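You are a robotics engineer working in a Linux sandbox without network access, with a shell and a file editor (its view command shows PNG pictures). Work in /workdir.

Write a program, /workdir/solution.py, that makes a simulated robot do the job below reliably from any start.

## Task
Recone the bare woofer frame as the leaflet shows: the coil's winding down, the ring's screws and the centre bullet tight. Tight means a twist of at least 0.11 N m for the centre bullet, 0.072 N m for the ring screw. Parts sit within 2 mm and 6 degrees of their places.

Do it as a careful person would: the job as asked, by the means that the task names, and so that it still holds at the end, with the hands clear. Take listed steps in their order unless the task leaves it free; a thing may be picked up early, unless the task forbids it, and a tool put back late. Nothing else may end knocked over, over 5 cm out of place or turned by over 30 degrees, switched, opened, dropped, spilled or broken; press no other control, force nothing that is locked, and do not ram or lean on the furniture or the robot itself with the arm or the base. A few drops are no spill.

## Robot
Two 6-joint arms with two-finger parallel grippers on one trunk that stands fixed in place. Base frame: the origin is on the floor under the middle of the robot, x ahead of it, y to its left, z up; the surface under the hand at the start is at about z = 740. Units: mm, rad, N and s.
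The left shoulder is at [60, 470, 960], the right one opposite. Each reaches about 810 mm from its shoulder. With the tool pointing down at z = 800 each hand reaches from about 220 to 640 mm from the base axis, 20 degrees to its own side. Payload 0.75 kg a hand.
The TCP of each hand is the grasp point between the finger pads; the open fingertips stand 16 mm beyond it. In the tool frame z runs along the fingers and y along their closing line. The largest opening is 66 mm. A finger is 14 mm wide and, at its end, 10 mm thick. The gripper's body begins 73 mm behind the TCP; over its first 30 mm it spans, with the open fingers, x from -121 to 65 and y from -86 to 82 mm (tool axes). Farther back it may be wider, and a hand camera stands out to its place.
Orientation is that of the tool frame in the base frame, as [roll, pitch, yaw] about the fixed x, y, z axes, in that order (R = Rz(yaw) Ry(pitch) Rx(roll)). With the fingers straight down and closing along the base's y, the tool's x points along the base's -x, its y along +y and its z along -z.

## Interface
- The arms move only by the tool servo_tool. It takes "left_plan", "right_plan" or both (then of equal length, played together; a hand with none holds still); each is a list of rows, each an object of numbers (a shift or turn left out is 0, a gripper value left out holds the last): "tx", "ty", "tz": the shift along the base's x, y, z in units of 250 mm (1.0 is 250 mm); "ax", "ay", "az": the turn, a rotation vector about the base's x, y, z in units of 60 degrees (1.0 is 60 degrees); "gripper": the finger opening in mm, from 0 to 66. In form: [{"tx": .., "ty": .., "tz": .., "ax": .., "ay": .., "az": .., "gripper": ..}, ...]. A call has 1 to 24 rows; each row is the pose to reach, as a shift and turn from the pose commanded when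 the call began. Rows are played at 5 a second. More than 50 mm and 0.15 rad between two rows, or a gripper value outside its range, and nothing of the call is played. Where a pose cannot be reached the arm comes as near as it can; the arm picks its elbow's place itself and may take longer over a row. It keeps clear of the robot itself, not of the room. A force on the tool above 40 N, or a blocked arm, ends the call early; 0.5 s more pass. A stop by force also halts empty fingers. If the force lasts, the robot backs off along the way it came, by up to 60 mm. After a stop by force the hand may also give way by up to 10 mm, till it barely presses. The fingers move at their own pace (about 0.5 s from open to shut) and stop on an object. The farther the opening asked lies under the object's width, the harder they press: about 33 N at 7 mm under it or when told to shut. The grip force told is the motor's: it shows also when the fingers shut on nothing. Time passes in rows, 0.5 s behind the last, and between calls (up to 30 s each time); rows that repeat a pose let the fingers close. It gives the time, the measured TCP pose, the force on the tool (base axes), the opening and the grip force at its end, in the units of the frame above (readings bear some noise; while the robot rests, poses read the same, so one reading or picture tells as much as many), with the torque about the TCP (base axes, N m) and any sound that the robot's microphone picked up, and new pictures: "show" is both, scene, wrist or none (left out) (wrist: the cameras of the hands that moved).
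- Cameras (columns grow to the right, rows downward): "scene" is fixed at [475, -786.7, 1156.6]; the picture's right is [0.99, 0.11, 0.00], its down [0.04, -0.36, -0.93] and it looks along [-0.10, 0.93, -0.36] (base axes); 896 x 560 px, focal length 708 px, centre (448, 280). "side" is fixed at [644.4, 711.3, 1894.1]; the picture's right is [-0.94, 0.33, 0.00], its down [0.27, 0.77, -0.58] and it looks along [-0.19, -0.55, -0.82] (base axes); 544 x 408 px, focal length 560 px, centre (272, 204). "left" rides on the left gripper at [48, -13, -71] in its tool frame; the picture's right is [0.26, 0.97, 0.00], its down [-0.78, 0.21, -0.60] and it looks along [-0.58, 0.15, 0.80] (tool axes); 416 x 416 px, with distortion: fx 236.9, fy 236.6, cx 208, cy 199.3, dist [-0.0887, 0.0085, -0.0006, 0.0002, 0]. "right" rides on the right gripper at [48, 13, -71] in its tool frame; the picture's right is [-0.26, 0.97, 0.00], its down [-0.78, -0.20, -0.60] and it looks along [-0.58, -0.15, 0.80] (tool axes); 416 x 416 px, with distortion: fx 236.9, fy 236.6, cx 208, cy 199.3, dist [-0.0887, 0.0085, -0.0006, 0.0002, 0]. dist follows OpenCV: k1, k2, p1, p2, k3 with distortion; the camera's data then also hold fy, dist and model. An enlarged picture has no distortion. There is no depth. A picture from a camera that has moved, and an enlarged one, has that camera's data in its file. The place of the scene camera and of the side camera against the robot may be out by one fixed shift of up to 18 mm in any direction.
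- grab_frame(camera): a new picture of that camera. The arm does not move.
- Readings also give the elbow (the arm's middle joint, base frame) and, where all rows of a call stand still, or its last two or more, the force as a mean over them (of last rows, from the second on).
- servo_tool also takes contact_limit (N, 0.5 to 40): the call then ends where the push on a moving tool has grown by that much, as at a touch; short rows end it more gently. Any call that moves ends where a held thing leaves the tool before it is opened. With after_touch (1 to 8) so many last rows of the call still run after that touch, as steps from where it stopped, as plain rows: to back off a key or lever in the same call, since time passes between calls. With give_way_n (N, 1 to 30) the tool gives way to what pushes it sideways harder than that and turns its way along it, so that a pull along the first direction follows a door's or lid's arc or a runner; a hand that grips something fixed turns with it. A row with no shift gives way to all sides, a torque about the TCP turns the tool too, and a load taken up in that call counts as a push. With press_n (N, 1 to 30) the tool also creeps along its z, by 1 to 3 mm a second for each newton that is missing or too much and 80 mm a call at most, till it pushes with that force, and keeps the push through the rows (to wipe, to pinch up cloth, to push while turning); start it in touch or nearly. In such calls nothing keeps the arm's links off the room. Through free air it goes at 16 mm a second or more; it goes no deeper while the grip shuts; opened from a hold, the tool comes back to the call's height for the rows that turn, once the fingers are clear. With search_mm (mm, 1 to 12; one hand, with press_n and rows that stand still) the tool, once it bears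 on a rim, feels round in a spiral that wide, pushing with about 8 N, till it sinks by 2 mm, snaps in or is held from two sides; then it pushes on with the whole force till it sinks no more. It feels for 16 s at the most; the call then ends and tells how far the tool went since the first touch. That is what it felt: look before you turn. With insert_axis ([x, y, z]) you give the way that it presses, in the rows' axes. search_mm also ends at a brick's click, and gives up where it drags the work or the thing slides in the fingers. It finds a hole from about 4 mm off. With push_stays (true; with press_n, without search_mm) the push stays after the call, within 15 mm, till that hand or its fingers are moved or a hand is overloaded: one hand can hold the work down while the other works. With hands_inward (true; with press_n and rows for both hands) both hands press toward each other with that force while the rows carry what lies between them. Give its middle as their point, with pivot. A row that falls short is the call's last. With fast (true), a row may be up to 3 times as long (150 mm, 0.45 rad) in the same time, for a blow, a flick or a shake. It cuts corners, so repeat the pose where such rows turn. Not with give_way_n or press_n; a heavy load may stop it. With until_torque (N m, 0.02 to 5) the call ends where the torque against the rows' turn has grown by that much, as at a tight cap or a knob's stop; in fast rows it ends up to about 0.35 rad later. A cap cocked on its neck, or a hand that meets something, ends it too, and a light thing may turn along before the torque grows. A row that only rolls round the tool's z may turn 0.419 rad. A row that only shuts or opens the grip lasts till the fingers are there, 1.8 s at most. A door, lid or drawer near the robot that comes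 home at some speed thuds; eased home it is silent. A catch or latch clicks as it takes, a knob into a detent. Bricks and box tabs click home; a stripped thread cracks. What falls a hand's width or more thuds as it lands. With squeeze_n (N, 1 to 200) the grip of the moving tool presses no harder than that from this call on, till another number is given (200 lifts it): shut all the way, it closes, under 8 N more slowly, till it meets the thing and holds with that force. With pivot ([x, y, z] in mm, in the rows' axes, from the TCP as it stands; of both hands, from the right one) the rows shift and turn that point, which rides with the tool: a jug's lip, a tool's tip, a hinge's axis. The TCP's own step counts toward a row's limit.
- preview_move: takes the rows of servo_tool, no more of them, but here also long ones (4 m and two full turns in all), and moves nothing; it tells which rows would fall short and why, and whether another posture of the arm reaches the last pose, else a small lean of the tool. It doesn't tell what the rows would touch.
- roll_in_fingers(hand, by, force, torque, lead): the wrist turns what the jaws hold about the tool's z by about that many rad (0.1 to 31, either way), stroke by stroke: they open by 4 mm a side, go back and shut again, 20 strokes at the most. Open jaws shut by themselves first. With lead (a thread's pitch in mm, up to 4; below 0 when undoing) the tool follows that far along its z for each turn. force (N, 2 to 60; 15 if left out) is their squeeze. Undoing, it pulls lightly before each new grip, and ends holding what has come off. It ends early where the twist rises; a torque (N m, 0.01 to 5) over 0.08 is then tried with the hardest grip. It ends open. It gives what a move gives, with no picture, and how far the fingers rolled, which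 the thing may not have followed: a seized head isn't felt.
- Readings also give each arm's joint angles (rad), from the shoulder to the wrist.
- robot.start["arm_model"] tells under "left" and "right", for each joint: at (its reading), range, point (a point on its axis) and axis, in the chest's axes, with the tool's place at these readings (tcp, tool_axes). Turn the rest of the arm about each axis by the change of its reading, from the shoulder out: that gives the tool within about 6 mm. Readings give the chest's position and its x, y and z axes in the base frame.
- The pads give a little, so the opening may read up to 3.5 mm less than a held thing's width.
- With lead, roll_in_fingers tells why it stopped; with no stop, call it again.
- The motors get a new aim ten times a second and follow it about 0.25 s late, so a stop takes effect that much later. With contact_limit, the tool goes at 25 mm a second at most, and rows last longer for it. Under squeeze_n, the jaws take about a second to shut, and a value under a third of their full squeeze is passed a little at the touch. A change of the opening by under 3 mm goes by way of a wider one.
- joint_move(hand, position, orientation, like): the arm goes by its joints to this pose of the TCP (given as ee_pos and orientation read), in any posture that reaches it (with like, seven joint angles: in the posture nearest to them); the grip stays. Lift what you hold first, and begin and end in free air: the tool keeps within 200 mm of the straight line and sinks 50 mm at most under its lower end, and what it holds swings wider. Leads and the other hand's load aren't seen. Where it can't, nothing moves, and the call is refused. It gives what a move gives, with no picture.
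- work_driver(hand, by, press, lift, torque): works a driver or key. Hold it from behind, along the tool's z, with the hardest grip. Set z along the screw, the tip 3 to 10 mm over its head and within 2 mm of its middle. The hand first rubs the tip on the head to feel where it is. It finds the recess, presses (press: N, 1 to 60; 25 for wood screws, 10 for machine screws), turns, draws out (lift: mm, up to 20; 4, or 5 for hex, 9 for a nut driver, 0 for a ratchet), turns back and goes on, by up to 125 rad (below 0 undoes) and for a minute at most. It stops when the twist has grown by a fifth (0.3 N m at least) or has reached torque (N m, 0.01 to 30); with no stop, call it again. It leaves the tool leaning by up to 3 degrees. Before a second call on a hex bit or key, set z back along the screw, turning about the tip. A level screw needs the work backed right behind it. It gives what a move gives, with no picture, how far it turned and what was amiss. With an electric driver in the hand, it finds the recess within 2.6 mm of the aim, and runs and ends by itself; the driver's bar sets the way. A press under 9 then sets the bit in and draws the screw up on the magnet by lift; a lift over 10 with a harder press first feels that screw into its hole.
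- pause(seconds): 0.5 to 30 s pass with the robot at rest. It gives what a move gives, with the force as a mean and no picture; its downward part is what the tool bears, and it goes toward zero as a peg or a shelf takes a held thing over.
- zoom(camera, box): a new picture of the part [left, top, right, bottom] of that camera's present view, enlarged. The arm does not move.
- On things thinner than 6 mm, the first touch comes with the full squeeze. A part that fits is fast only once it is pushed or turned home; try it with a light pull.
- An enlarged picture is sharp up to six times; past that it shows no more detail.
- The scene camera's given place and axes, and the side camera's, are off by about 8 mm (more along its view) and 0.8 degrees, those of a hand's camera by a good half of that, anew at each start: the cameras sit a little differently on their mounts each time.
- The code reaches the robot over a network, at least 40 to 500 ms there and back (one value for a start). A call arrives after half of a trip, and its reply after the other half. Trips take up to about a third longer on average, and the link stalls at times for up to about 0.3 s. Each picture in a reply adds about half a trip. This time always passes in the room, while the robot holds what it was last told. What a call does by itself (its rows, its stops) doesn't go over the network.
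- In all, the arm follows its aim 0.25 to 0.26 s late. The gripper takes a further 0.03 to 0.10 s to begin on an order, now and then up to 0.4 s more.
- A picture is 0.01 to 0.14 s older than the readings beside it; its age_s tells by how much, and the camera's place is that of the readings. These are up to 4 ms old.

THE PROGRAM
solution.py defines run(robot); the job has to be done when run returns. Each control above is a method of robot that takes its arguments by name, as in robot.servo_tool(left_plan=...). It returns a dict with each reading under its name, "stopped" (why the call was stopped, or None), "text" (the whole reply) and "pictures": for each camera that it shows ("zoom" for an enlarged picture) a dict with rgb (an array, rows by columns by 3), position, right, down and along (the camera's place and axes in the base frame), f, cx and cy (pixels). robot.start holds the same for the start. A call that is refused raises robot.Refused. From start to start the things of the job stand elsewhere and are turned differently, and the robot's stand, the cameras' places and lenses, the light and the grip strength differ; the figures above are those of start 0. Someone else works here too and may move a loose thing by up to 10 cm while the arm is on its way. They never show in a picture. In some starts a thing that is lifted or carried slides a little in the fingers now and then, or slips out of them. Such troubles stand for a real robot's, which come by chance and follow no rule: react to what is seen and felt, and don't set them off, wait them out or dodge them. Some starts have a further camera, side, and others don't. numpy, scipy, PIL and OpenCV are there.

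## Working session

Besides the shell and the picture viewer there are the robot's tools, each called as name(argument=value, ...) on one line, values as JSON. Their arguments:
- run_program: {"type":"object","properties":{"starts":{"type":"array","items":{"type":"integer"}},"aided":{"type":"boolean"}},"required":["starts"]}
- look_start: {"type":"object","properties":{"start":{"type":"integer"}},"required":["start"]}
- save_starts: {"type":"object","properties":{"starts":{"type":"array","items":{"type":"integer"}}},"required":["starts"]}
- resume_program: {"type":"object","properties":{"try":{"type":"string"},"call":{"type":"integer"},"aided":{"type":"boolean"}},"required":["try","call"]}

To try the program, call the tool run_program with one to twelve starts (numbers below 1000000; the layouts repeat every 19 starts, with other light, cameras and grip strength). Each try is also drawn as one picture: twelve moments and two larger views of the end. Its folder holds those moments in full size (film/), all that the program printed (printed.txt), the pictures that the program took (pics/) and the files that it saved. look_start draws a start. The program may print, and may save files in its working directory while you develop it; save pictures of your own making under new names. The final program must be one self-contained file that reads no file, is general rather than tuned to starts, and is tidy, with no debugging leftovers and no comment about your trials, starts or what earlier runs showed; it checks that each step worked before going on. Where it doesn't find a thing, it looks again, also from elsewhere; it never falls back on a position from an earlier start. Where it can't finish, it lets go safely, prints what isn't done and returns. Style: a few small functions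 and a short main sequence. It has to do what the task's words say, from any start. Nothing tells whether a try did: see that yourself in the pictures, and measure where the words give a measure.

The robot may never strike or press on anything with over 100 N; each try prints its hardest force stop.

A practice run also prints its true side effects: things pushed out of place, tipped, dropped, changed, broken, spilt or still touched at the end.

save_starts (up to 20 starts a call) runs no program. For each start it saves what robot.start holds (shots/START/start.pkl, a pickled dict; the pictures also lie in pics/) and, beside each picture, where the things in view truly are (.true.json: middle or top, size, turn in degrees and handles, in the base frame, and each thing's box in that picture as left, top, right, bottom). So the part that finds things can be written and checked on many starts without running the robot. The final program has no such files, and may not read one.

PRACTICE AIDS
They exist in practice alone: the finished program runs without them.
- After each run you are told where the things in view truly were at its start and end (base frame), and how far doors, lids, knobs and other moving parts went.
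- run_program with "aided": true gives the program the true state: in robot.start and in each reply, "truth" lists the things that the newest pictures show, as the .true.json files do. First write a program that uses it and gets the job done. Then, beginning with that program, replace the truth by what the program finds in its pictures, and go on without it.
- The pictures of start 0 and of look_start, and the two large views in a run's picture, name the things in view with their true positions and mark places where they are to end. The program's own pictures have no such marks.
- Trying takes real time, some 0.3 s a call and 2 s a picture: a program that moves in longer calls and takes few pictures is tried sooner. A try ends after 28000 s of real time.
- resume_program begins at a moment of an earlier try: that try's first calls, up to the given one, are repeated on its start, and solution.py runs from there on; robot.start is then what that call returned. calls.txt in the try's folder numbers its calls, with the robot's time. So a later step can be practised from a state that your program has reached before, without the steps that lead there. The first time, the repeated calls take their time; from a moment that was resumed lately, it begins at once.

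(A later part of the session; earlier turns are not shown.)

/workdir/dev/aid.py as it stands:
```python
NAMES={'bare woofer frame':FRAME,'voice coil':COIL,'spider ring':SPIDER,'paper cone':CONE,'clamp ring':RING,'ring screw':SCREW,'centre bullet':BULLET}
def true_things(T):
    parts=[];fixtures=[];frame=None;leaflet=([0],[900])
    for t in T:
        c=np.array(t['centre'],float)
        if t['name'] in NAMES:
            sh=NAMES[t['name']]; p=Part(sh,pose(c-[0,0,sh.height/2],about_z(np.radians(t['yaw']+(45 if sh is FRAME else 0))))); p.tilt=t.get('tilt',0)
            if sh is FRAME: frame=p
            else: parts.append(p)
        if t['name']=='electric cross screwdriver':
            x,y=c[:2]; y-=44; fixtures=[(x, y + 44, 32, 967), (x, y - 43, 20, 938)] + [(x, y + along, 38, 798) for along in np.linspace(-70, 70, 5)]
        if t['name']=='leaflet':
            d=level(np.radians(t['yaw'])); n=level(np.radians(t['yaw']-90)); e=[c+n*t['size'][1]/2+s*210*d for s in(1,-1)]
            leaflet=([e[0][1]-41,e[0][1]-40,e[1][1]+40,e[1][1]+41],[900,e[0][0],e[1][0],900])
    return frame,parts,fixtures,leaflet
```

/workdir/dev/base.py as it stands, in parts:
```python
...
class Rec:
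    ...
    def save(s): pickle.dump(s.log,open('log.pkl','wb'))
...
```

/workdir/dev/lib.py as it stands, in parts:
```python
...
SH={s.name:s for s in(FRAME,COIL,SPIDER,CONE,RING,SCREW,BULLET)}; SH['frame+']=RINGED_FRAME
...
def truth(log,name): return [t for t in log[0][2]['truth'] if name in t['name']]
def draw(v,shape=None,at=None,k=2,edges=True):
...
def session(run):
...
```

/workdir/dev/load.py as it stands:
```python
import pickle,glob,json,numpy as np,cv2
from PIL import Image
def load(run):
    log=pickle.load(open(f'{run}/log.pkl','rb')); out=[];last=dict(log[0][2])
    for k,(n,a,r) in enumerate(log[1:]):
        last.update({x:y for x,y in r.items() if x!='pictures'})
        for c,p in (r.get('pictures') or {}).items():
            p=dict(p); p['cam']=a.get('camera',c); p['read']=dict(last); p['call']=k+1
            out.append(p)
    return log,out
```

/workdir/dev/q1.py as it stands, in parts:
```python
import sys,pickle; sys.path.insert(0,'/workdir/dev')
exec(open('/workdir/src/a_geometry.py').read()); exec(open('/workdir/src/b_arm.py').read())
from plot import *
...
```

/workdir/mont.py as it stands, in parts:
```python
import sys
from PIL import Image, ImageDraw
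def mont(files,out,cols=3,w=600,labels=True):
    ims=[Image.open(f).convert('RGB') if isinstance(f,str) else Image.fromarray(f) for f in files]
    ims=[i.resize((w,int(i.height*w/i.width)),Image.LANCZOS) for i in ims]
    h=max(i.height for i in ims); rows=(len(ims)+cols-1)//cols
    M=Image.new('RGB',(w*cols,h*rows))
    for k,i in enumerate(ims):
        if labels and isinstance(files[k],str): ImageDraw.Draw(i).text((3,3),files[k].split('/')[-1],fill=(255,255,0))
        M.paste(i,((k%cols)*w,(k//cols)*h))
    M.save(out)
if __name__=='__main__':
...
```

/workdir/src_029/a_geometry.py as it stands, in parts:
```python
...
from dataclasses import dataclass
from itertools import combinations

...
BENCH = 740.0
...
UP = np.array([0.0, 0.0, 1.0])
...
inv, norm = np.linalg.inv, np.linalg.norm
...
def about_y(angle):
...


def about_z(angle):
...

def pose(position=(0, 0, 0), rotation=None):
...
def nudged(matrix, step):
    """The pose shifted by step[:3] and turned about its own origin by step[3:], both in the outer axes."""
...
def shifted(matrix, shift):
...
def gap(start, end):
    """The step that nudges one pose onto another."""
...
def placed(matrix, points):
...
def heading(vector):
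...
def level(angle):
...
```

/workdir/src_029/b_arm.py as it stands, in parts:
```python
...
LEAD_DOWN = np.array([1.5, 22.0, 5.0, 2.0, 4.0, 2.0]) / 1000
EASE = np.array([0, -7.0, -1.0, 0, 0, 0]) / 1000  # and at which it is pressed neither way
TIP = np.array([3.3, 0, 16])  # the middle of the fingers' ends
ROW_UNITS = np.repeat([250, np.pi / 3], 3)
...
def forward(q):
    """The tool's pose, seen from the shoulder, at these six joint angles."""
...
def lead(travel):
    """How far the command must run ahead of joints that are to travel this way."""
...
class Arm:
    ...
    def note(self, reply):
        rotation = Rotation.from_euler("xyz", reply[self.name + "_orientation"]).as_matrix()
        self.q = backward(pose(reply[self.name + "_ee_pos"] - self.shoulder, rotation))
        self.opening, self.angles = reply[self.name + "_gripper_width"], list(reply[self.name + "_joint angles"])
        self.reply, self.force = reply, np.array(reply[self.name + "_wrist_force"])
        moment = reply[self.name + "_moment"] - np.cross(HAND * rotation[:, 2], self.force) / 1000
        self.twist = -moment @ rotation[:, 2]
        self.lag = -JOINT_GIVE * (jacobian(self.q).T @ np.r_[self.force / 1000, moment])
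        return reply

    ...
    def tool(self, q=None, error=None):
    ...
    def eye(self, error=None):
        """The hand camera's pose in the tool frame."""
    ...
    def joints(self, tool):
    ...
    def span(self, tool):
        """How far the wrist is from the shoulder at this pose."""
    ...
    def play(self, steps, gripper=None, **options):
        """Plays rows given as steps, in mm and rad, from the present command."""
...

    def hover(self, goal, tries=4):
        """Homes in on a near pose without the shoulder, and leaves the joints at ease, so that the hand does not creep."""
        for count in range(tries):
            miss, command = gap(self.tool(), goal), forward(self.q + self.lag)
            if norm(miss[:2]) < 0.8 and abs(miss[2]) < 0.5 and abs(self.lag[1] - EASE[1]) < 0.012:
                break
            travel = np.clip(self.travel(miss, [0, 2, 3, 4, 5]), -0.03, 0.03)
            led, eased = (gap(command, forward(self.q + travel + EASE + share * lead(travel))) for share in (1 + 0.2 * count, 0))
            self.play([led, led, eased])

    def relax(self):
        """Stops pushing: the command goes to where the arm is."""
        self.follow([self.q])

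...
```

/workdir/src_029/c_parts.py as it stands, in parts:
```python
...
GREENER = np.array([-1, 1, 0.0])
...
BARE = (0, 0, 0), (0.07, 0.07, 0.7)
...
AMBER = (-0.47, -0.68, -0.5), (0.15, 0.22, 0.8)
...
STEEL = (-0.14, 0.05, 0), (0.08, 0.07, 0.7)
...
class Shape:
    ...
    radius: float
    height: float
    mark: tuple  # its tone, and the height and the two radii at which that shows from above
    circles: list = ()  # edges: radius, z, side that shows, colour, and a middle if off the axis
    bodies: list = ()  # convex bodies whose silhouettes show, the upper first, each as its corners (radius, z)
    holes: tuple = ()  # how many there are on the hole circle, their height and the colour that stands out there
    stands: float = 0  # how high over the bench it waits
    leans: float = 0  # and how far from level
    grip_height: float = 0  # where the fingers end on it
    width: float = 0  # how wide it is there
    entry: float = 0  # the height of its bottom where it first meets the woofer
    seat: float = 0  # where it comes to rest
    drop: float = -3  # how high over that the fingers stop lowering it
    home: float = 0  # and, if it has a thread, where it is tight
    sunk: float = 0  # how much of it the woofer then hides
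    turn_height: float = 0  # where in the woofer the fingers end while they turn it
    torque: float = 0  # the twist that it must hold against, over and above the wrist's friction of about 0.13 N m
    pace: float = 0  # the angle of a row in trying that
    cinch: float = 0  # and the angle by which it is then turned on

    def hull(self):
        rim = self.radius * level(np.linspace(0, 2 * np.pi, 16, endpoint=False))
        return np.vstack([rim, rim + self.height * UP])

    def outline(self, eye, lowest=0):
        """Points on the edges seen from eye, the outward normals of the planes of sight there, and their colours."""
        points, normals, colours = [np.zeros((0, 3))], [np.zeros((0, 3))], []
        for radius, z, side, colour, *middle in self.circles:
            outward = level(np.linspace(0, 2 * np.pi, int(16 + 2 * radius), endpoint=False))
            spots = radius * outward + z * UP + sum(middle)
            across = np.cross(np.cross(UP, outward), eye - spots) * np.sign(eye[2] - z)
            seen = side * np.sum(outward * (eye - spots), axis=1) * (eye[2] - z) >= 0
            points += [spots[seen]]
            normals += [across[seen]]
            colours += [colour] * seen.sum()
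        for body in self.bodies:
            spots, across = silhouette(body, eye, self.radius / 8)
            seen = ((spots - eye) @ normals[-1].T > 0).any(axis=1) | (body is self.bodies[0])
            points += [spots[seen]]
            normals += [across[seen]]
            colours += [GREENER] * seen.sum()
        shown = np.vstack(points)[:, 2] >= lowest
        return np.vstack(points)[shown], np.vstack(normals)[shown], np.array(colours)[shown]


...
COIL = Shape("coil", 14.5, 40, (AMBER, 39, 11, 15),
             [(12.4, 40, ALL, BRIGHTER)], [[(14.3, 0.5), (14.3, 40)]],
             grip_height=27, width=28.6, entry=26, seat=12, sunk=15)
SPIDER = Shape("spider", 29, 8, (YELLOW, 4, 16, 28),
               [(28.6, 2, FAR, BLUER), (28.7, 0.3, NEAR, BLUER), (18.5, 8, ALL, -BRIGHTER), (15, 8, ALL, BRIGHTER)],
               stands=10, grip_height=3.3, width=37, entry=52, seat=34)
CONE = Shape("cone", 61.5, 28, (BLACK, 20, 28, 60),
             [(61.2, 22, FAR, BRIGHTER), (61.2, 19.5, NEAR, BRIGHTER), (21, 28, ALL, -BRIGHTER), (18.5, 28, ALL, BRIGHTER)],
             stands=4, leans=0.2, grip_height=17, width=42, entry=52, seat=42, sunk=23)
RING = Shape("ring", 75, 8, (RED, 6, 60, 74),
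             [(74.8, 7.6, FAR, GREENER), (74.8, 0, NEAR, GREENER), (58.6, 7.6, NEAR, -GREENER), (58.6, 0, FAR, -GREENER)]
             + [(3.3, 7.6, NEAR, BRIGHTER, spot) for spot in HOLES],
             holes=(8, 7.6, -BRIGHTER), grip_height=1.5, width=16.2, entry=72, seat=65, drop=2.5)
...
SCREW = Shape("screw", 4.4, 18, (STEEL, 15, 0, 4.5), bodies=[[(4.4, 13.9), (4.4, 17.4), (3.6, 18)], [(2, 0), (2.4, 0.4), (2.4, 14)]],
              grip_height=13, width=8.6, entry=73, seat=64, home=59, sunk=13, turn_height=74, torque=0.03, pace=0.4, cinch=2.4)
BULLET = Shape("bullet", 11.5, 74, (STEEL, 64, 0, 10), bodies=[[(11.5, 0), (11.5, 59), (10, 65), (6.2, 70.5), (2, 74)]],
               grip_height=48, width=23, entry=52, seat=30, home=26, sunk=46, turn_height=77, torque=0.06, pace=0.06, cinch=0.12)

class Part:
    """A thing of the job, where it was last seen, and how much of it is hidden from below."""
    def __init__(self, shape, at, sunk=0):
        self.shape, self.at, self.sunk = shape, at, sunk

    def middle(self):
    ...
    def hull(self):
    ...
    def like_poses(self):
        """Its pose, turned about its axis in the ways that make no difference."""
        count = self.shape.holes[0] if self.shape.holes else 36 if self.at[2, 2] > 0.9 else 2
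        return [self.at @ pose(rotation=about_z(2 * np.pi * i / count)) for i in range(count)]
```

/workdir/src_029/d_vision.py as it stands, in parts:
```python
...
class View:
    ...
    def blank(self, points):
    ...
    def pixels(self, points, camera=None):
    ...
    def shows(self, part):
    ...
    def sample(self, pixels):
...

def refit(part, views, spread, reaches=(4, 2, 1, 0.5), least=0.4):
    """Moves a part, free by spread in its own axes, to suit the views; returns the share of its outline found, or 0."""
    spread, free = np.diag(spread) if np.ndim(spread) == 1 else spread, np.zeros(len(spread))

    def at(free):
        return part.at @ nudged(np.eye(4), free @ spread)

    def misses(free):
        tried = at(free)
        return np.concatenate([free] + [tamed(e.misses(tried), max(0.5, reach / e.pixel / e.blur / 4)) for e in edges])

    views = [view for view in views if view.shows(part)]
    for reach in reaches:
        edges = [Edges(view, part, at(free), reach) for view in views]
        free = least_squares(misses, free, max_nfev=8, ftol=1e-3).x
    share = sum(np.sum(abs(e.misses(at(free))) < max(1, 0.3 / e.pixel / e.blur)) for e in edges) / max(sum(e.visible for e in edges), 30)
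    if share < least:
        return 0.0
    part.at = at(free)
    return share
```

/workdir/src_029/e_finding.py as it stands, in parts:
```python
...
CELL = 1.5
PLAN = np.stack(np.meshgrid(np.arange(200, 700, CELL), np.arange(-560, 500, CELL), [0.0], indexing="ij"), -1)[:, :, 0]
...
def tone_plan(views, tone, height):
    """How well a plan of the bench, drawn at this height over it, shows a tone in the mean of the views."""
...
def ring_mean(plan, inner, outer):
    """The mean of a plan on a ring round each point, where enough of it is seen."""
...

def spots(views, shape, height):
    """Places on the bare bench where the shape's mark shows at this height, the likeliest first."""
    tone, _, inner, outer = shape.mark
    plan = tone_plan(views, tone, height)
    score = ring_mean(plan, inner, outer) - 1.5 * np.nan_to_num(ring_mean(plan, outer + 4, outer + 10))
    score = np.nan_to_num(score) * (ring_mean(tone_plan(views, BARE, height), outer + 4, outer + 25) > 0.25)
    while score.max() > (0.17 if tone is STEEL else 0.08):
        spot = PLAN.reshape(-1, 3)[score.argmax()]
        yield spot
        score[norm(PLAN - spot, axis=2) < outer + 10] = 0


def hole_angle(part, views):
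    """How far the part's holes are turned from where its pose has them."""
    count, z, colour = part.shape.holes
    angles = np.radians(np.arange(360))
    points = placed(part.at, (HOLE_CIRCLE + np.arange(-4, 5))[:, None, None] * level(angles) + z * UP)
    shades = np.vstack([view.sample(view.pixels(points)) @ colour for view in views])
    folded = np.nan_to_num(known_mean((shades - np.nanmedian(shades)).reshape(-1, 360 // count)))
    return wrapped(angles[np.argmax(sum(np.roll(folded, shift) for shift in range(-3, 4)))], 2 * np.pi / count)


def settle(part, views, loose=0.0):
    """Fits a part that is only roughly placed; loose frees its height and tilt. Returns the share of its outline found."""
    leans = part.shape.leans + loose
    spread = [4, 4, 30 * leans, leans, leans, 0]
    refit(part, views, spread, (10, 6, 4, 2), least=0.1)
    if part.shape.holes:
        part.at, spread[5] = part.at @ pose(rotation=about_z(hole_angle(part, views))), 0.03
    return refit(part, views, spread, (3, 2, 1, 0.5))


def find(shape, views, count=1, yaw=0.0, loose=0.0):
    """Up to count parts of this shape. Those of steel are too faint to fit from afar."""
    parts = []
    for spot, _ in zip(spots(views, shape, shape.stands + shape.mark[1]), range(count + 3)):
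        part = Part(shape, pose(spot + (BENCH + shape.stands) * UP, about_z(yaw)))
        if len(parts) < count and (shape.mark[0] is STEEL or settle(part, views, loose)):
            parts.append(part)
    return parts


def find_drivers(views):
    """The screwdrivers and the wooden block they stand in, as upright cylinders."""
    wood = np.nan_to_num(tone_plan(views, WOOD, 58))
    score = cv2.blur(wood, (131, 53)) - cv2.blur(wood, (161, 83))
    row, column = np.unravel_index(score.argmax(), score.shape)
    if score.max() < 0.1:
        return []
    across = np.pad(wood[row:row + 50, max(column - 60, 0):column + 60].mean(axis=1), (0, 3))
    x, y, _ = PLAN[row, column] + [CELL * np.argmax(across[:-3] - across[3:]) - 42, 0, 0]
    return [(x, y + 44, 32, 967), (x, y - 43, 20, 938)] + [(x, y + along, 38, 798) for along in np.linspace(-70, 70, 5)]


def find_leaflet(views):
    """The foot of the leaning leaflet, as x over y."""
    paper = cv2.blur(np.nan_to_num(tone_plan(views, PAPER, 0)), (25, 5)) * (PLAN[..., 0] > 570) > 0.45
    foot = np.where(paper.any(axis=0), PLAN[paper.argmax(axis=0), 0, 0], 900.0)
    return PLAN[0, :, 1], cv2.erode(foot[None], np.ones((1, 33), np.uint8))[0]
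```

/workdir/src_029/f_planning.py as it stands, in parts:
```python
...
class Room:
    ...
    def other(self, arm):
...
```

```bash
cd /workdir && python3 - <<'E'
import re
def sub(f,a,b,n=1):
    s=open(f).read(); assert s.count(a)>=1,(f,a); open(f,'w').write(s.replace(a,b) if n==0 else s.replace(a,b,n))
# ---- arm
f='src/b_arm.py'
sub(f,'''EASE = np.array([0, -7.0, -1.0, 0, 0, 0]) / 1000  # and at which it is pressed neither way
''','''EASE = np.array([0, -30.5, -6.5, 0, 0, 0]) / 1000  # how far the command is ahead where friction bears none of the arm's weight
''')
s=open(f).read(); i=s.index('    def hover('); j=s.index('    def relax(')
s=s[:i]+'''    def hover(self, goal):
        """Homes in on a near pose by waist and wrist. The shoulder is only urged toward its height, so that a touch bends nothing."""
        for count in range(4):
            miss = gap(self.tool(), goal)
            if count and norm(miss[:2]) < 0.7 and miss[2] > -3:
                break
            travel = np.clip(self.travel(miss * [1, 1, 0, 1, 1, 1], [0, 3, 4, 5]), -0.03, 0.03)
            aim = self.q + travel + EASE * (0.3 + self.span(goal) / 760)
            aim[1:3] += np.clip(-0.006 * miss[2], -0.011, 0.023), self.joints(goal)[2] - self.q[2]
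            led, eased = (gap(self.command, forward(aim + share * lead(travel))) for share in (1, 0))
            self.play([led, led, eased])

'''+s[j:]
open(f,'w').write(s)
sub(f,"        self.twist = -moment @ rotation[:, 2]\n","")
# ---- parts
f='src/c_parts.py'
sub(f,'''    grip_height: float = 0  # where''','''    lies: float = 0  # the tilt at which it lies if it can fall over
    slant: float = 0.55  # how far the hand may lean in the woofer
    grip_height: float = 0  # where''')
sub(f,'''    home: float = 0  # and, if it has a thread, where it is tight
''','''    home: float = 0  # and, if it has a thread, where it is tight
    thread: float = 0  # the angle that takes it there
''')
sub(f,"where in the woofer the fingers end while they turn it","where in the woofer the fingers end as they begin to turn it")
sub(f,"             grip_height=27, width=28.6,","             lies=1.571, slant=0.6, grip_height=27, width=28.6,")
sub(f,"stands=10, grip_height=3.3,","stands=10, slant=0.45, grip_height=3.3,")
sub(f,"stands=4, leans=0.2, grip_height=17,","stands=4, leans=0.2, slant=0.45, grip_height=17,")
sub(f,"              grip_height=13, width=8.6, entry=73, seat=64, home=59, sunk=13, turn_height=74, torque=0.03, pace=0.4, cinch=2.4)",
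"              lies=1.42, slant=1.1, grip_height=13, width=8.6, entry=73, seat=64, home=59, thread=38.2, sunk=13,\n              turn_height=75.5, torque=0.03, pace=0.4, cinch=2.4)")
sub(f,"               grip_height=48, width=23, entry=52, seat=30, home=26, sunk=46, turn_height=77, torque=0.06, pace=0.06, cinch=0.12)",
"               lies=1.571, slant=0.9, grip_height=48, width=23, entry=52, seat=30, home=26, thread=25, sunk=46,\n               turn_height=80, torque=0.06, pace=0.06, cinch=0.12)")
sub(f,'''    def outline(self, eye, lowest=0):''','''    def resting(self, spot, headings):
        """The poses in which it can stand or lie over a spot."""
        yield pose(spot)
        for angle in np.linspace(0, 2 * np.pi, headings * bool(self.lies), endpoint=False):
            lowest = (np.vstack(self.bodies) @ [-np.sin(self.lies), np.cos(self.lies)]).min()
            yield pose(spot - self.height / 2 * level(angle) - lowest * UP, about_z(angle) @ about_y(self.lies))

    def outline(self, eye, lowest=0):''')
sub(f,"(eye[2] - z) >= 0\n","(eye[2] - z) >= 0 if side else np.full(len(spots), eye[2] > z)\n")
sub(f,"        self.shape, self.at, self.sunk = shape, at, sunk\n","        self.shape, self.at, self.sunk, self.turned = shape, at, sunk, 0.0\n")
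sub(f,"36 if self.at[2, 2] > 0.9 else 2","36 if abs(self.at[2, 2]) > 0.9 else 2")
# ---- vision
f='src/d_vision.py'
sub(f,'''def refit(part, views, spread, reaches=(4, 2, 1, 0.5), least=0.4):
    """Moves a part, free by spread in its own axes, to suit the views; returns the share of its outline found, or 0."""
    spread, free = np.diag(spread) if np.ndim(spread) == 1 else spread, np.zeros(len(spread))

    def at(free):
        return part.at @ nudged(np.eye(4), free @ spread)
''','''def refit(part, views, spread, reaches=(4, 2, 1, 0.5), least=0.4, axes=np.eye(3)):
    """Moves a part, free by spread along and about the axes, to suit the views; returns the share of its outline found, or 0."""
    def at(free):
        return nudged(part.at, np.kron(np.eye(2), axes) @ (free * spread))
''')
sub(f,"    views = [view for view in views if view.shows(part)]\n","    views, free = [view for view in views if view.shows(part)], np.zeros(6)\n")
# ---- finding
f='src/e_finding.py'
s=open(f).read(); i=s.index('def spots('); j=s.index('def hole_angle(')
s=s[:i]+'''def spots(views, shape, fallen=False):
    """Places on the bare bench where the shape's mark shows, the likeliest first."""
    tone, height, inner, outer = shape.mark
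    height, clear = height + shape.stands, outer + 4
    if fallen:
        height, inner, clear = min(shape.mark[1], shape.radius), inner * (not shape.lies), max(outer, shape.height / 2) + 4
    plan = tone_plan(views, tone, height)
    score = ring_mean(plan, inner, outer) - 1.5 * np.nan_to_num(ring_mean(plan, clear, clear + 6))
    score = np.nan_to_num(score) * (ring_mean(tone_plan(views, BARE, height), clear, clear + 21) > (0.15 if fallen else 0.25))
    while score.max() > (0.17 if tone is STEEL and not fallen else 0.08):
        spot = PLAN.reshape(-1, 3)[score.argmax()]
        yield spot + BENCH * UP
        score[norm(PLAN - spot, axis=2) < clear + 6] = 0


'''+s[j:]
i=s.index('def settle('); j=s.index('def find_drivers(')
s=s[:i]+'''def settle(part, views, loose=0.0):
    """Fits a part that is only roughly placed; loose frees its height and tilt. Returns the share of its outline found."""
    leans, widest = part.shape.leans + loose, part.shape.radius / 2
    spread = [4, 4, 30 * leans, leans, leans, 0.1 * (part.at[2, 2] < 0.9)]
    refit(part, views, spread, np.minimum((10, 6, 4, 2), widest), least=0.1)
    if part.shape.holes:
        part.at, spread[5] = part.at @ pose(rotation=about_z(hole_angle(part, views))), 0.03
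    return refit(part, views, spread, np.minimum((3, 2, 1, 0.5), widest))


def find(shape, views, count=1, yaw=0.0, loose=0.0):
    """Up to count upright parts of this shape. Those of steel are too faint to fit from afar."""
    parts = []
    for spot in islice(spots(views, shape), count + 3):
        part = Part(shape, pose(spot + shape.stands * UP, about_z(yaw)))
        if len(parts) < count and (shape.mark[0] is STEEL or settle(part, views, loose)):
            parts.append(part)
    return parts


def slide(part, views):
    """Shifts a part sideways to where its outline crosses the most edges, and returns how marked these are."""
    step = max(part.shape.radius, part.shape.height) / 25
    shifts, marked = step * np.mgrid[-15:16, -15:16, 0:1].reshape(3, -1).T, 0
    for view in views:
        camera = inv(part.at) @ view.camera()
        points, normals, _ = part.shape.outline(camera[:3, 3], part.sunk)
        points, normals = placed(part.at, points) + shifts[:, None], normals @ part.at[:3, :3].T
        normals *= step / norm(normals, axis=1, keepdims=True)
        change = view.sample(view.pixels(points + normals)) - view.sample(view.pixels(points - normals))
        marked += np.minimum(np.nan_to_num(norm(change, axis=2) + 3 * abs(change @ GREENER)), 0.5).mean(axis=1)
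    part.at = shifted(part.at, shifts[marked.argmax()])
    return marked.max()


def upend(part, views):
    """Turns the coil's pose end over end, and says so, if its red winding shows at the top."""
    redder = 0
    for view in views:
        camera = placed(inv(part.at), view.camera()[:3, 3])
        side = 14.3 * level(heading(camera) + np.linspace(-0.6, 0.6, 9)) + np.array([6, 34])[:, None, None] * UP
        ends = np.median(view.sample(view.pixels(placed(part.at, side))) @ GREENER, axis=1)
        redder += np.nan_to_num(ends[0] - ends[1]) * max(0, norm(camera[:2]) - 20) / norm(camera)
    if redder > 0.02:
        part.at = part.at @ pose(COIL.height * UP, about_y(np.pi))
    return redder > 0.02


def recognise(shape, poses, views, sunk=0):
    """The part that the views show in about one of these poses, if they show one."""
    guesses = sorted((Part(shape, at, sunk) for at in poses), key=lambda part: -slide(part, views))[:3]
    shares = [settle(part, views, 0.08) for part in guesses]
    if max(shares) < 0.5:
        return None
    part = guesses[np.argmax(shares)]
    if shape is COIL:
        upend(part, views)
    return part


'''+s[j:]
s+='''

def find_free_spots(views):
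    """Places in the middle of the bench with nothing near them."""
    bare = np.nan_to_num(ring_mean(tone_plan(views, BARE, 0), 0, 45))[60:190:25, 180:570:25]
    return PLAN[60:190:25, 180:570:25][bare > 0.8 * bare.max()] + BENCH * UP
'''
open(f,'w').write(s)
sub('src/a_geometry.py',"from itertools import combinations","from itertools import combinations, islice")
E
cat > dev/q39.py <<'E'
# recognise on the recorded close views
exec(open('/workdir/dev/lib.py').read())
import time
ims=[]; _s=settle; SS=[]
def settle(p,v,l=0): q=_s(p,v,l); SS.append(round(q,2)); return q
for run in sys.argv[2:]:
    log,arms,F,V,tags=session(run); off=F[:3,3]-truth(log,'woofer')[0]['centre']; off[2]=0
    for t,calls,(c0,tr) in [t for t in tags if t[0].startswith('close') and t[0].split()[1] in sys.argv[1].split(',')]:
        sh=SH[t.split()[1]]; views=[V[c] for c in calls[:3]]; t0=time.time(); SS.clear(); spot=np.r_[c0[:2],BENCH]+off
        p=recognise(sh,[at for z in {0,sh.stands} for at in sh.resting(spot+z*UP,24)],views)
        print(run,calls[0],sh.name,tr['centre'],tr['tilt'],'->',SS,*([(p.middle()-off-tr['centre']).round(1),round(np.degrees(np.arccos(p.at[2,2])))] if p else ['NONE']),round(time.time()-t0,1))
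        if p: ims+=[draw(V[c],sh,p.at,1,False) for c in (calls[0],calls[3])]
mont(ims,'v/a.png',8,210)
E
python3 dev/q39.py screw,coil,bullet,spider,cone,ring 029_start3 029_start9 029_start14 029_start10
```

```text
029_start3 110 screw [434.0, -302.0, 748.0] 44 -> [np.float64(0.44), np.float64(0.44), np.float64(0.43)] NONE 3.2
029_start3 134 screw [563.0, 138.0, 749.0] 0 -> [np.float64(0.79), 0.0, 0.0] [ 2.3 -2.8  0. ] 0 2.9
029_start3 177 screw [561.0, 139.0, 749.0] 0 -> [np.float64(0.77), np.float64(0.4), 0.0] [ 2.8 -3.1 -0.6] 2 2.9
029_start3 218 screw [493.0, 97.0, 743.0] 80 -> [np.float64(0.62), np.float64(0.42), np.float64(0.47)] [ 2.1 -1.5  0.9] 80 3.0
029_start3 259 screw [330.0, 125.0, 749.0] 0 -> [np.float64(0.86), 0.0, np.float64(0.48)] [1.8 0.2 0.2] 2 3.1
029_start3 300 bullet [551.0, 22.0, 777.0] 0 -> [np.float64(0.63), 0.0, 0.0] [ 0.7 -3.2  1.6] 1 3.8
029_start3 337 coil [299.0, 376.0, 755.0] 90 -> [np.float64(0.77), np.float64(0.76), np.float64(0.77)] [ 5.3  0.9 -0.5] 90 2.8
029_start3 386 spider [324.0, 224.0, 754.0] 0 -> [np.float64(0.9), np.float64(0.9)] [3.3 0.3 0.2] 0 0.8
029_start3 429 cone [495.0, 291.0, 754.0] 0 -> [np.float64(0.92), np.float64(0.92)] [ 4.4 -2.   0. ] 0 1.1
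029_start9 114 screw [376.0, -120.0, 749.0] 0 -> [np.float64(0.84), 0.0, 0.0] [ 0.3  1.  -0.2] 0 2.7
029_start9 152 screw [334.0, -131.0, 749.0] 0 -> [np.float64(0.73), 0.0, 0.0] [-0.9  0.8  0.1] 0 2.9
029_start9 191 screw [370.0, -113.0, 743.0] 80 -> [np.float64(0.46), np.float64(0.7), np.float64(0.47)] [-0.6 -0.   0.4] 80 2.9
029_start9 234 screw [596.0, 231.0, 749.0] 0 -> [np.float64(0.88), np.float64(0.48), np.float64(0.43)] [0.9 0.4 0.4] 0 2.9
029_start9 279 bullet [533.0, 35.0, 752.0] 90 -> [np.float64(0.7), np.float64(0.5), 0.0] [ 0.4 -0.4 -0.5] 87 3.8
029_start9 320 coil [271.0, 144.0, 755.0] 90 -> [np.float64(0.85), np.float64(0.77), np.float64(0.75)] [1.1 0.8 0.5] 90 2.9
029_start9 370 spider [333.0, 230.0, 754.0] 0 -> [np.float64(0.92), np.float64(0.92)] [0.7 1.3 0.5] 0 0.7
029_start9 407 cone [464.0, 187.0, 767.0] 16 -> [np.float64(0.91), np.float64(0.91)] [0.8 0.8 0.1] 16 1.0
029_start14 116 screw [312.0, -189.0, 748.0] 44 -> [np.float64(0.59), np.float64(0.43), np.float64(0.54)] [ 0.  -1.4 -4.6] 79 2.9
029_start14 136 screw [349.0, -216.0, 749.0] 0 -> [np.float64(0.79), np.float64(0.4), np.float64(0.51)] [-1.6 -0.1  0.1] 1 2.9
029_start14 179 screw [409.0, 102.0, 749.0] 0 -> [np.float64(0.71), np.float64(0.43), 0.0] [0.5 0.  0.3] 2 3.1
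029_start14 218 screw [355.0, -214.0, 743.0] 80 -> [np.float64(0.67), np.float64(0.53), np.float64(0.59)] [-0.9 -0.5 -0.1] 80 2.9
029_start14 267 bullet [506.0, 71.0, 777.0] 0 -> [np.float64(0.7), 0.0, 0.0] [0.  0.6 1.5] 0 3.4
029_start14 308 coil [304.0, 136.0, 760.0] 0 -> [np.float64(0.74), 0.0, 0.0] [ 0.7  1.2 -0.2] 0 2.8
029_start14 357 spider [321.0, 227.0, 754.0] 0 -> [np.float64(0.75), np.float64(0.74)] [1.1 0.6 0.4] 0 0.8
029_start14 396 cone [492.0, 233.0, 758.0] 13 -> [np.float64(0.71), np.float64(0.71)] [0.9 0.3 0.5] 12 1.0
029_start10 582 ring [368.0, -159.0, 744.0] 0 -> [np.float64(0.9)] [ 1.3 -2.5  0.2] 0 0.7
```

View /workdir/v/a.png

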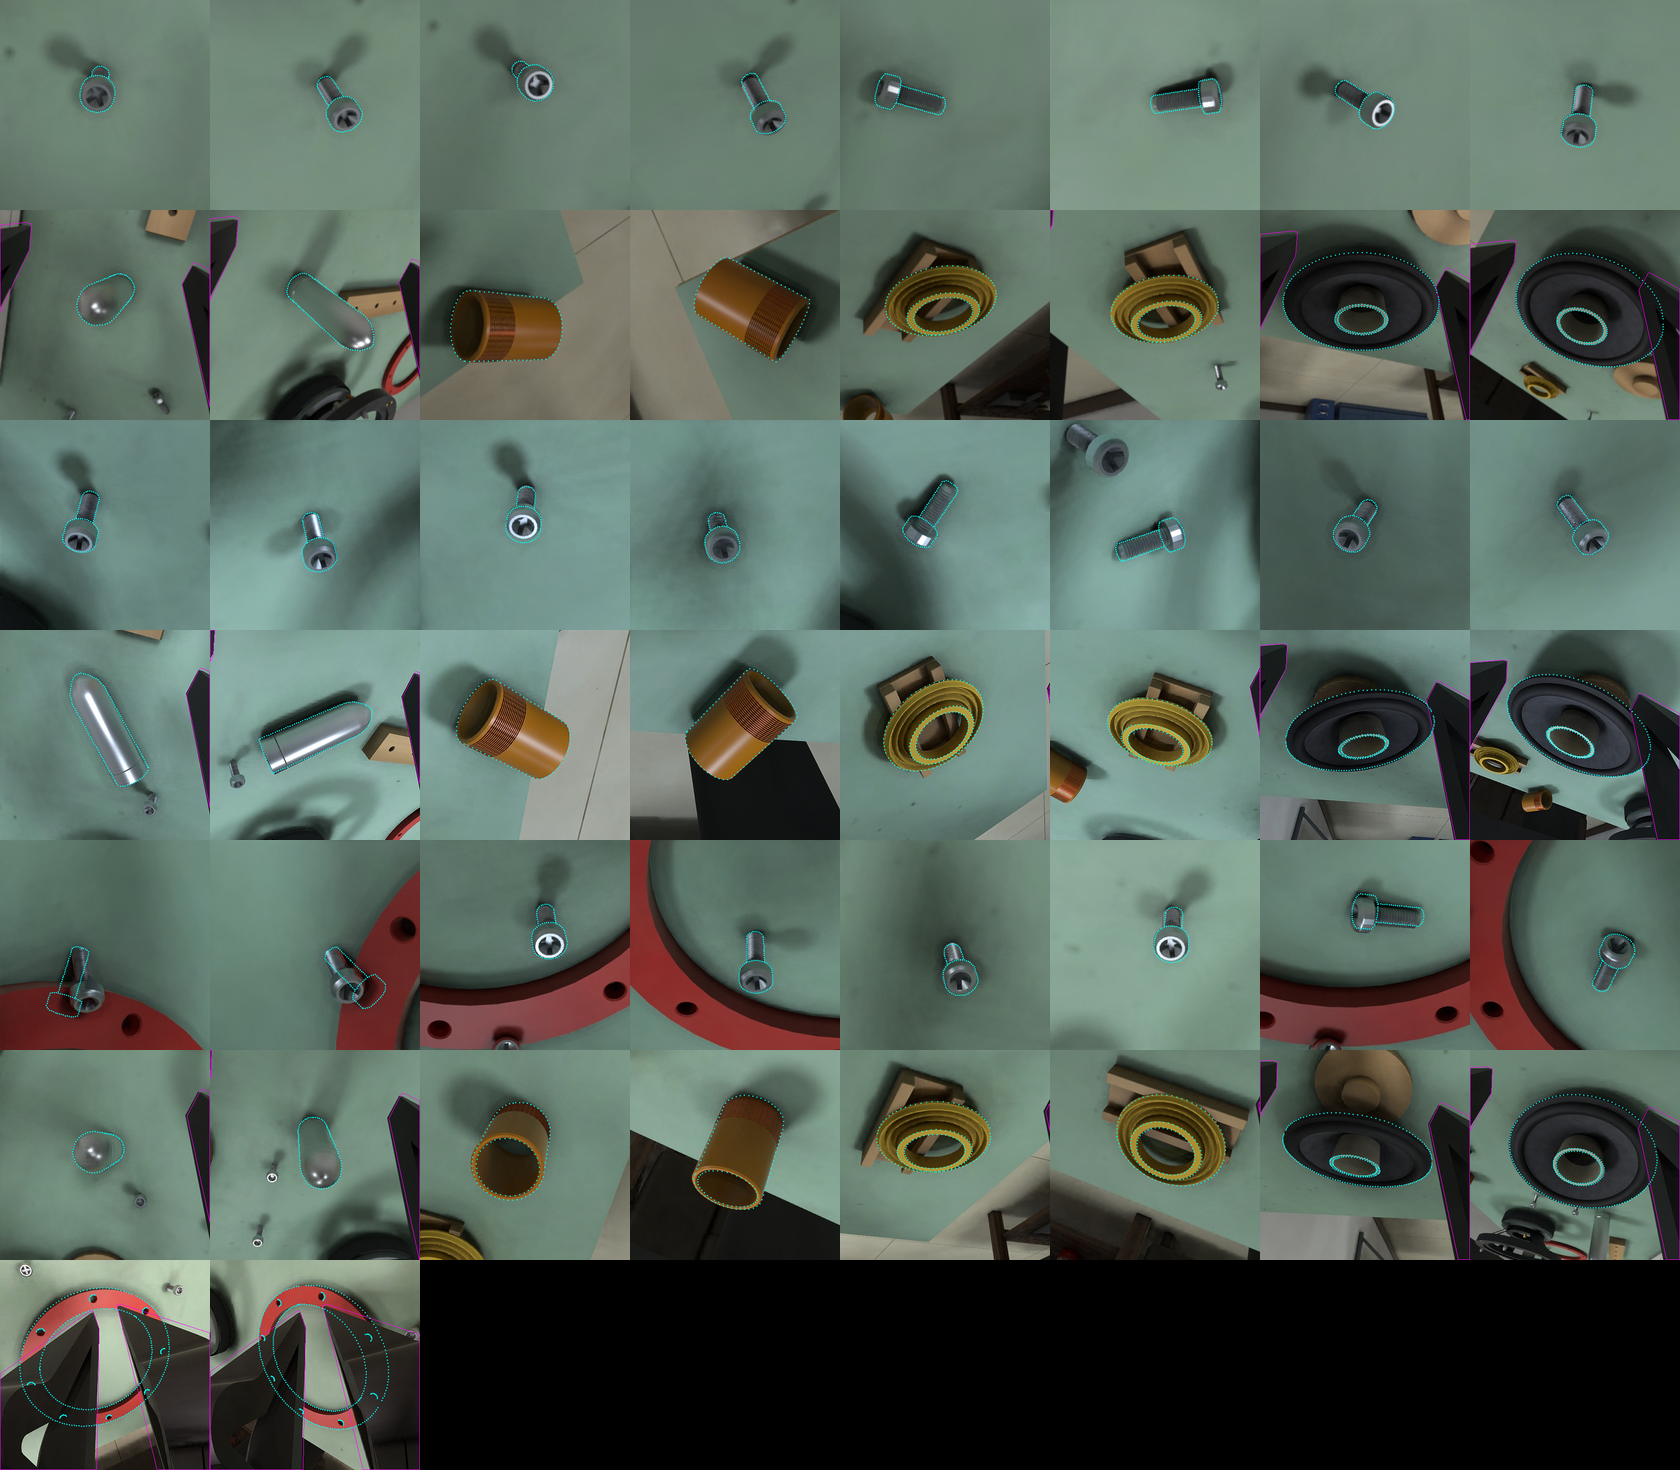

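```bash
cd /workdir && cat > dev/q40.py <<'E'
# scores of true and false candidates
exec(open('/workdir/dev/lib.py').read())
def rec(sh,spot,views):
    g=[(slide(p,views),p) for p in (Part(sh,at) for at in sh.resting(spot,24))]; g.sort(key=lambda x:-x[0]); o=[]
    for m,p in g[:3]:
        q=settle(p,views,.08); o.append(f"{m/3:.2f}/{q:.2f}/{slide(Part(sh,p.at),views)/3:.2f} t{np.degrees(np.arccos(p.at[2,2])):.0f}")
    return o
for run in sys.argv[1:]:
    log,arms,F,V,tags=session(run); off=F[:3,3]-truth(log,'woofer')[0]['centre']; off[2]=0
    for t,calls,(c0,tr) in [t for t in tags if t[0].startswith('close')]:
        sh=SH[t.split()[1]]; views=[V[c] for c in calls[:3]]; spot=np.r_[c0[:2],BENCH]+off
        if sh in(SCREW,BULLET,COIL): print(run[4:],calls[0],'TRUE',sh.name,tr['tilt'],rec(sh,spot,views),flush=True)
        if sh is not SCREW:
            for other in(SCREW,BULLET):
                if other is not sh: print('      false',other.name,'at',sh.name,rec(other,spot+[sh.radius,0,0],views),flush=True)
E
python3 dev/q40.py 029_start3 029_start14 > v/o1.txt & python3 dev/q40.py 029_start9 029_start10 > v/o2.txt; wait; cat v/o1.txt v/o2.txt
```

```text
start3 110 TRUE screw 44 ['0.40/0.44/0.40 t81', '0.40/0.44/0.39 t88', '0.39/0.43/0.37 t18']
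start3 134 TRUE screw 0 ['0.45/0.79/0.45 t0', '0.29/0.00/0.29 t87', '0.29/0.00/0.29 t76']
start3 177 TRUE screw 0 ['0.46/0.77/0.46 t2', '0.29/0.40/0.32 t89', '0.29/0.00/0.30 t74']
start3 218 TRUE screw 80 ['0.40/0.62/0.39 t80', '0.38/0.42/0.36 t76', '0.34/0.47/0.37 t76']
start3 259 TRUE screw 0 ['0.48/0.86/0.47 t2', '0.33/0.00/0.34 t84', '0.32/0.48/0.34 t78']
start3 300 TRUE bullet 0 ['0.37/0.63/0.36 t1', '0.27/0.00/0.26 t91', '0.26/0.00/0.28 t93']
      false screw at bullet ['0.20/0.00/0.20 t74', '0.20/0.00/0.20 t85', '0.20/0.00/0.20 t87']
start3 337 TRUE coil 90 ['0.50/0.77/0.50 t90', '0.50/0.76/0.50 t90', '0.46/0.77/0.50 t90']
      false screw at coil ['0.34/0.52/0.36 t7', '0.31/0.48/0.32 t88', '0.31/0.00/0.32 t79']
      false bullet at coil ['0.39/0.00/0.40 t94', '0.39/0.00/0.39 t98', '0.39/0.00/0.38 t93']
      false screw at spider ['0.40/0.50/0.39 t77', '0.40/0.46/0.38 t72', '0.39/0.41/0.40 t85']
      false bullet at spider ['0.45/0.00/0.44 t89', '0.44/0.00/0.44 t92', '0.44/0.00/0.47 t91']
      false screw at cone ['0.21/0.41/0.21 t84', '0.20/0.42/0.19 t8', '0.20/0.00/0.18 t88']
      false bullet at cone ['0.41/0.00/0.40 t90', '0.40/0.00/0.40 t88', '0.40/0.00/0.41 t88']
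start14 116 TRUE screw 44 ['0.44/0.59/0.44 t79', '0.43/0.43/0.43 t89', '0.43/0.54/0.46 t6']
start14 136 TRUE screw 0 ['0.47/0.79/0.47 t1', '0.32/0.40/0.35 t87', '0.32/0.51/0.34 t86']
start14 179 TRUE screw 0 ['0.45/0.71/0.45 t2', '0.31/0.43/0.31 t86', '0.29/0.00/0.29 t85']
start14 218 TRUE screw 80 ['0.42/0.67/0.43 t80', '0.42/0.53/0.43 t82', '0.37/0.59/0.36 t83']
start14 267 TRUE bullet 0 ['0.39/0.70/0.39 t0', '0.24/0.00/0.24 t92', '0.24/0.00/0.24 t86']
      false screw at bullet ['0.27/0.00/0.27 t81', '0.26/0.00/0.26 t81', '0.26/0.00/0.26 t83']
start14 308 TRUE coil 0 ['0.50/0.74/0.50 t0', '0.35/0.00/0.35 t90', '0.33/0.00/0.36 t94']
      false screw at coil ['0.34/0.42/0.34 t79', '0.34/0.00/0.33 t80', '0.34/0.48/0.35 t78']
      false bullet at coil ['0.41/0.00/0.43 t5', '0.33/0.00/0.33 t95', '0.33/0.00/0.33 t88']
      false screw at spider ['0.39/0.41/0.38 t85', '0.38/0.42/0.38 t84', '0.38/0.51/0.37 t71']
      false bullet at spider ['0.43/0.00/0.44 t92', '0.42/0.00/0.43 t89', '0.42/0.00/0.45 t92']
      false screw at cone ['0.24/0.00/0.24 t85', '0.24/0.44/0.23 t8', '0.24/0.00/0.24 t85']
      false bullet at cone ['0.41/0.00/0.40 t88', '0.41/0.41/0.41 t91', '0.41/0.43/0.41 t89']
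start9 114 TRUE screw 0 ['0.45/0.84/0.46 t0', '0.30/0.00/0.30 t79', '0.30/0.00/0.31 t79']
start9 152 TRUE screw 0 ['0.47/0.73/0.46 t0', '0.32/0.00/0.33 t71', '0.32/0.00/0.34 t86']
start9 191 TRUE screw 80 ['0.40/0.46/0.40 t82', '0.39/0.70/0.41 t80', '0.35/0.47/0.35 t80']
start9 234 TRUE screw 0 ['0.44/0.88/0.44 t0', '0.30/0.48/0.31 t81', '0.30/0.43/0.30 t93']
start9 279 TRUE bullet 90 ['0.42/0.70/0.45 t87', '0.42/0.50/0.42 t90', '0.39/0.00/0.41 t93']
      false screw at bullet ['0.24/0.00/0.25 t82', '0.23/0.00/0.25 t83', '0.23/0.00/0.24 t86']
start9 320 TRUE coil 90 ['0.50/0.85/0.50 t90', '0.50/0.77/0.50 t89', '0.46/0.75/0.50 t89']
      false screw at coil ['0.44/0.61/0.44 t4', '0.42/0.66/0.43 t98', '0.42/0.67/0.43 t87']
      false bullet at coil ['0.40/0.42/0.38 t6', '0.40/0.00/0.40 t94', '0.39/0.00/0.41 t93']
      false screw at spider ['0.40/0.50/0.40 t88', '0.40/0.45/0.39 t82', '0.40/0.49/0.39 t81']
      false bullet at spider ['0.43/0.44/0.46 t95', '0.42/0.00/0.45 t94', '0.42/0.00/0.47 t88']
      false screw at cone ['0.24/0.52/0.25 t88', '0.23/0.00/0.23 t4', '0.23/0.00/0.23 t81']
      false bullet at cone ['0.40/0.41/0.39 t93', '0.40/0.41/0.42 t2', '0.39/0.00/0.41 t89']
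      false screw at ring ['0.22/0.40/0.23 t71', '0.22/0.00/0.23 t87', '0.22/0.00/0.22 t75']
      false bullet at ring ['0.17/0.00/0.20 t80', '0.17/0.00/0.20 t86', '0.17/0.00/0.19 t87']
```

```bash
cd /workdir && python3 - <<'E'
def sub(f,a,b,n=1):
    s=open(f).read(); assert s.count(a)>=1,(f,a); open(f,'w').write(s.replace(a,b,n))
f='src/e_finding.py'
sub(f,"slide(part, views))[:3]","slide(part, views))[:4]")
sub(f,"settle(part, views, 0.08) for part","settle(part, views, 0.03 if shape.lies else 0.1) for part")
sub(f,"max(shares) < 0.5:","max(shares) < 0.55:")
E
cat > dev/q41.py <<'E'
# candidates for fallen parts in the last survey of a run
exec(open('/workdir/dev/lib.py').read())
import re
ims=[]
for run in sys.argv[1:]:
    log,arms,F,V,tags=session(run); txt=open(f'/workdir/runs/{run}/out.txt').read(); off=F[:3,3]-truth(log,'woofer')[0]['centre']; off[2]=0
    c0=int(re.findall(r'> survey (\d+)',txt)[-1]); calls=[c for c in sorted(V.P) if c>=c0][:6]; views=[V[c] for c in calls]
    T={}
    for c in range(c0,len(log)):
        for t in log[c][2].get('truth',[]):
            if t['name'] in NAMES and all(norm(np.array(t['centre'])-u['centre'])>2 for u in T.get(t['name'],[])): T.setdefault(t['name'],[]).append(t)
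    T=[t for ts in T.values() for t in ts]; print('==',run,calls,'free',len(find_free_spots(views)))
    free=find_free_spots(views)
    odd=[t for t in T if t['tilt']>60]
    for t in T:
        if t not in odd and NAMES[t['name']] is not RING:
            sh=NAMES[t['name']]
            for v in views: v.blank(Part(sh,pose(np.array(t['centre'])+off-sh.height/2*UP)).hull())
    for t in odd:
        sh=NAMES[t['name']]
        for fallen in(True,False):
            S=list(islice(spots(views,sh,fallen),8)); print(sh.name,t['centre'],'fallen' if fallen else 'upright',[(s[:2].round().astype(int).tolist(),int(norm((s-off-t['centre'])[:2]))) for s in S])
    row=[np.nan_to_num(tone_plan(views,tone,5),nan=.3) for tone in(STEEL,AMBER,BARE)]
    im=(np.dstack([row[1],row[2]*.5,row[0]])*255).clip(0,255).astype(np.uint8).copy()
    for s in free: cv2.circle(im,(int((s[1]+560)/CELL),int((s[0]-200)/CELL)),2,(255,255,255),-1)
    ims.append(im[::-1,::-1])
Image.fromarray(np.vstack(ims)).resize((1060,500*len(ims))).save('v/a.png')
E
python3 dev/q41.py 029_start3 029_start9 029_start14; python3 dev/q39.py screw,bullet,coil 029_start3 029_start9 029_start14 2>&1 | sed 's/np.float64//g' > v/o1.txt & sleep 0; cp v/a.png v/b.png; wait; cat v/o1.txt
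```

```text
== 029_start3 [447, 449, 451, 457, 459, 461] free 42
coil [299.0, 376.0, 755.0] fallen [([340, 241], 136), ([305, 373], 4), ([346, 204], 173)]
coil [299.0, 376.0, 755.0] upright [([300, 376], 4), ([335, 240], 136), ([335, 199], 176)]
screw [493.0, 97.0, 743.0] fallen [([503, 86], 10), ([431, -305], 402), ([566, 132], 80), ([642, 134], 153), ([546, 396], 307), ([662, -158], 301), ([336, 121], 161), ([670, -276], 408)]
screw [493.0, 97.0, 743.0] upright [([568, 133], 82), ([497, 86], 6)]
== 029_start9 [421, 423, 425, 430, 432, 434] free 32
coil [271.0, 144.0, 755.0] fallen [([263, 148], 12), ([336, 253], 127)]
coil [271.0, 144.0, 755.0] upright [([269, 151], 10)]
bullet [533.0, 35.0, 752.0] fallen [([540, 32], 5), ([700, 76], 169), ([644, -160], 220), ([680, -10], 150), ([684, 408], 403), ([660, -88], 173), ([544, 410], 377), ([677, -216], 286)]
bullet [533.0, 35.0, 752.0] upright [([574, -551], 585), ([658, 152], 170), ([666, -251], 312)]
screw [370.0, -113.0, 743.0] fallen [([558, 19], 229), ([526, 49], 224), ([372, -108], 6), ([700, 64], 372), ([542, 31], 223), ([695, 44], 359), ([652, -130], 279), ([647, -154], 277)]
screw [370.0, -113.0, 743.0] upright [([556, 13], 223), ([700, 112], 398), ([370, -110], 5), ([521, 56], 227)]
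== 029_start14 [411, 413, 415, 420, 422, 424] free 32
screw [355.0, -214.0, 743.0] fallen [([314, -192], 53), ([252, 134], 368), ([362, -212], 5), ([612, -71], 291), ([668, 274], 579), ([252, -58], 193), ([250, -89], 170), ([604, -134], 256)]
screw [355.0, -214.0, 743.0] upright [([314, -191], 54), ([252, 222], 452), ([359, -214], 4)]
029_start3 110 screw [434.0, -302.0, 748.0] 44 -> [(0.44), 0.0, 0.0, (0.41)] NONE 4.2
029_start3 134 screw [563.0, 138.0, 749.0] 0 -> [(0.79), 0.0, 0.0, 0.0] [ 2.3 -2.8 -0. ] 0 3.6
029_start3 177 screw [561.0, 139.0, 749.0] 0 -> [(0.76), (0.43), 0.0, 0.0] [ 2.8 -3.1 -0.7] 2 3.4
029_start3 218 screw [493.0, 97.0, 743.0] 80 -> [(0.55), 0.0, 0.0, (0.46)] NONE 3.4
029_start3 259 screw [330.0, 125.0, 749.0] 0 -> [(0.88), 0.0, (0.52), 0.0] [1.7 0.3 0.2] 1 3.7
029_start3 300 bullet [551.0, 22.0, 777.0] 0 -> [(0.64), 0.0, 0.0, 0.0] [ 0.8 -3.2  1.6] 1 4.8
029_start3 337 coil [299.0, 376.0, 755.0] 90 -> [(0.76), (0.76), (0.76), (0.76)] [ 5.3  0.9 -0.5] 90 2.8
029_start9 114 screw [376.0, -120.0, 749.0] 0 -> [(0.85), 0.0, 0.0, (0.5)] [ 0.3  1.  -0.2] 0 3.3
029_start9 152 screw [334.0, -131.0, 749.0] 0 -> [(0.74), 0.0, (0.4), 0.0] [-0.8  0.7  0.2] 1 3.4
029_start9 191 screw [370.0, -113.0, 743.0] 80 -> [(0.5), (0.61), (0.57), (0.49)] [-0.7 -0.2  0.4] 80 3.2
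029_start9 234 screw [596.0, 231.0, 749.0] 0 -> [(0.88), (0.48), (0.43), (0.42)] [0.9 0.4 0.4] 0 3.1
029_start9 279 bullet [533.0, 35.0, 752.0] 90 -> [(0.66), (0.49), 0.0, 0.0] [ 0.4 -0.4 -0.8] 87 3.9
029_start9 320 coil [271.0, 144.0, 755.0] 90 -> [(0.86), (0.79), (0.8), (0.86)] [1.1 0.8 0.5] 91 3.1
029_start14 116 screw [312.0, -189.0, 748.0] 44 -> [(0.61), (0.58), (0.62), (0.42)] [ 1.6 -1.  -2.3] 6 3.2
029_start14 136 screw [349.0, -216.0, 749.0] 0 -> [(0.78), (0.47), (0.45), 0.0] [-1.6 -0.1  0.1] 1 3.0
029_start14 179 screw [409.0, 102.0, 749.0] 0 -> [(0.72), (0.46), 0.0, 0.0] [0.5 0.1 0.3] 1 3.1
029_start14 218 screw [355.0, -214.0, 743.0] 80 -> [(0.7), (0.53), (0.44), (0.45)] [-1.4 -0.   0.6] 81 2.9
029_start14 267 bullet [506.0, 71.0, 777.0] 0 -> [(0.73), 0.0, 0.0, 0.0] [-0.   0.5  1.5] 0 3.8
029_start14 308 coil [304.0, 136.0, 760.0] 0 -> [(0.74), 0.0, 0.0, 0.0] [ 0.7  1.2 -0.2] 0 3.1
```

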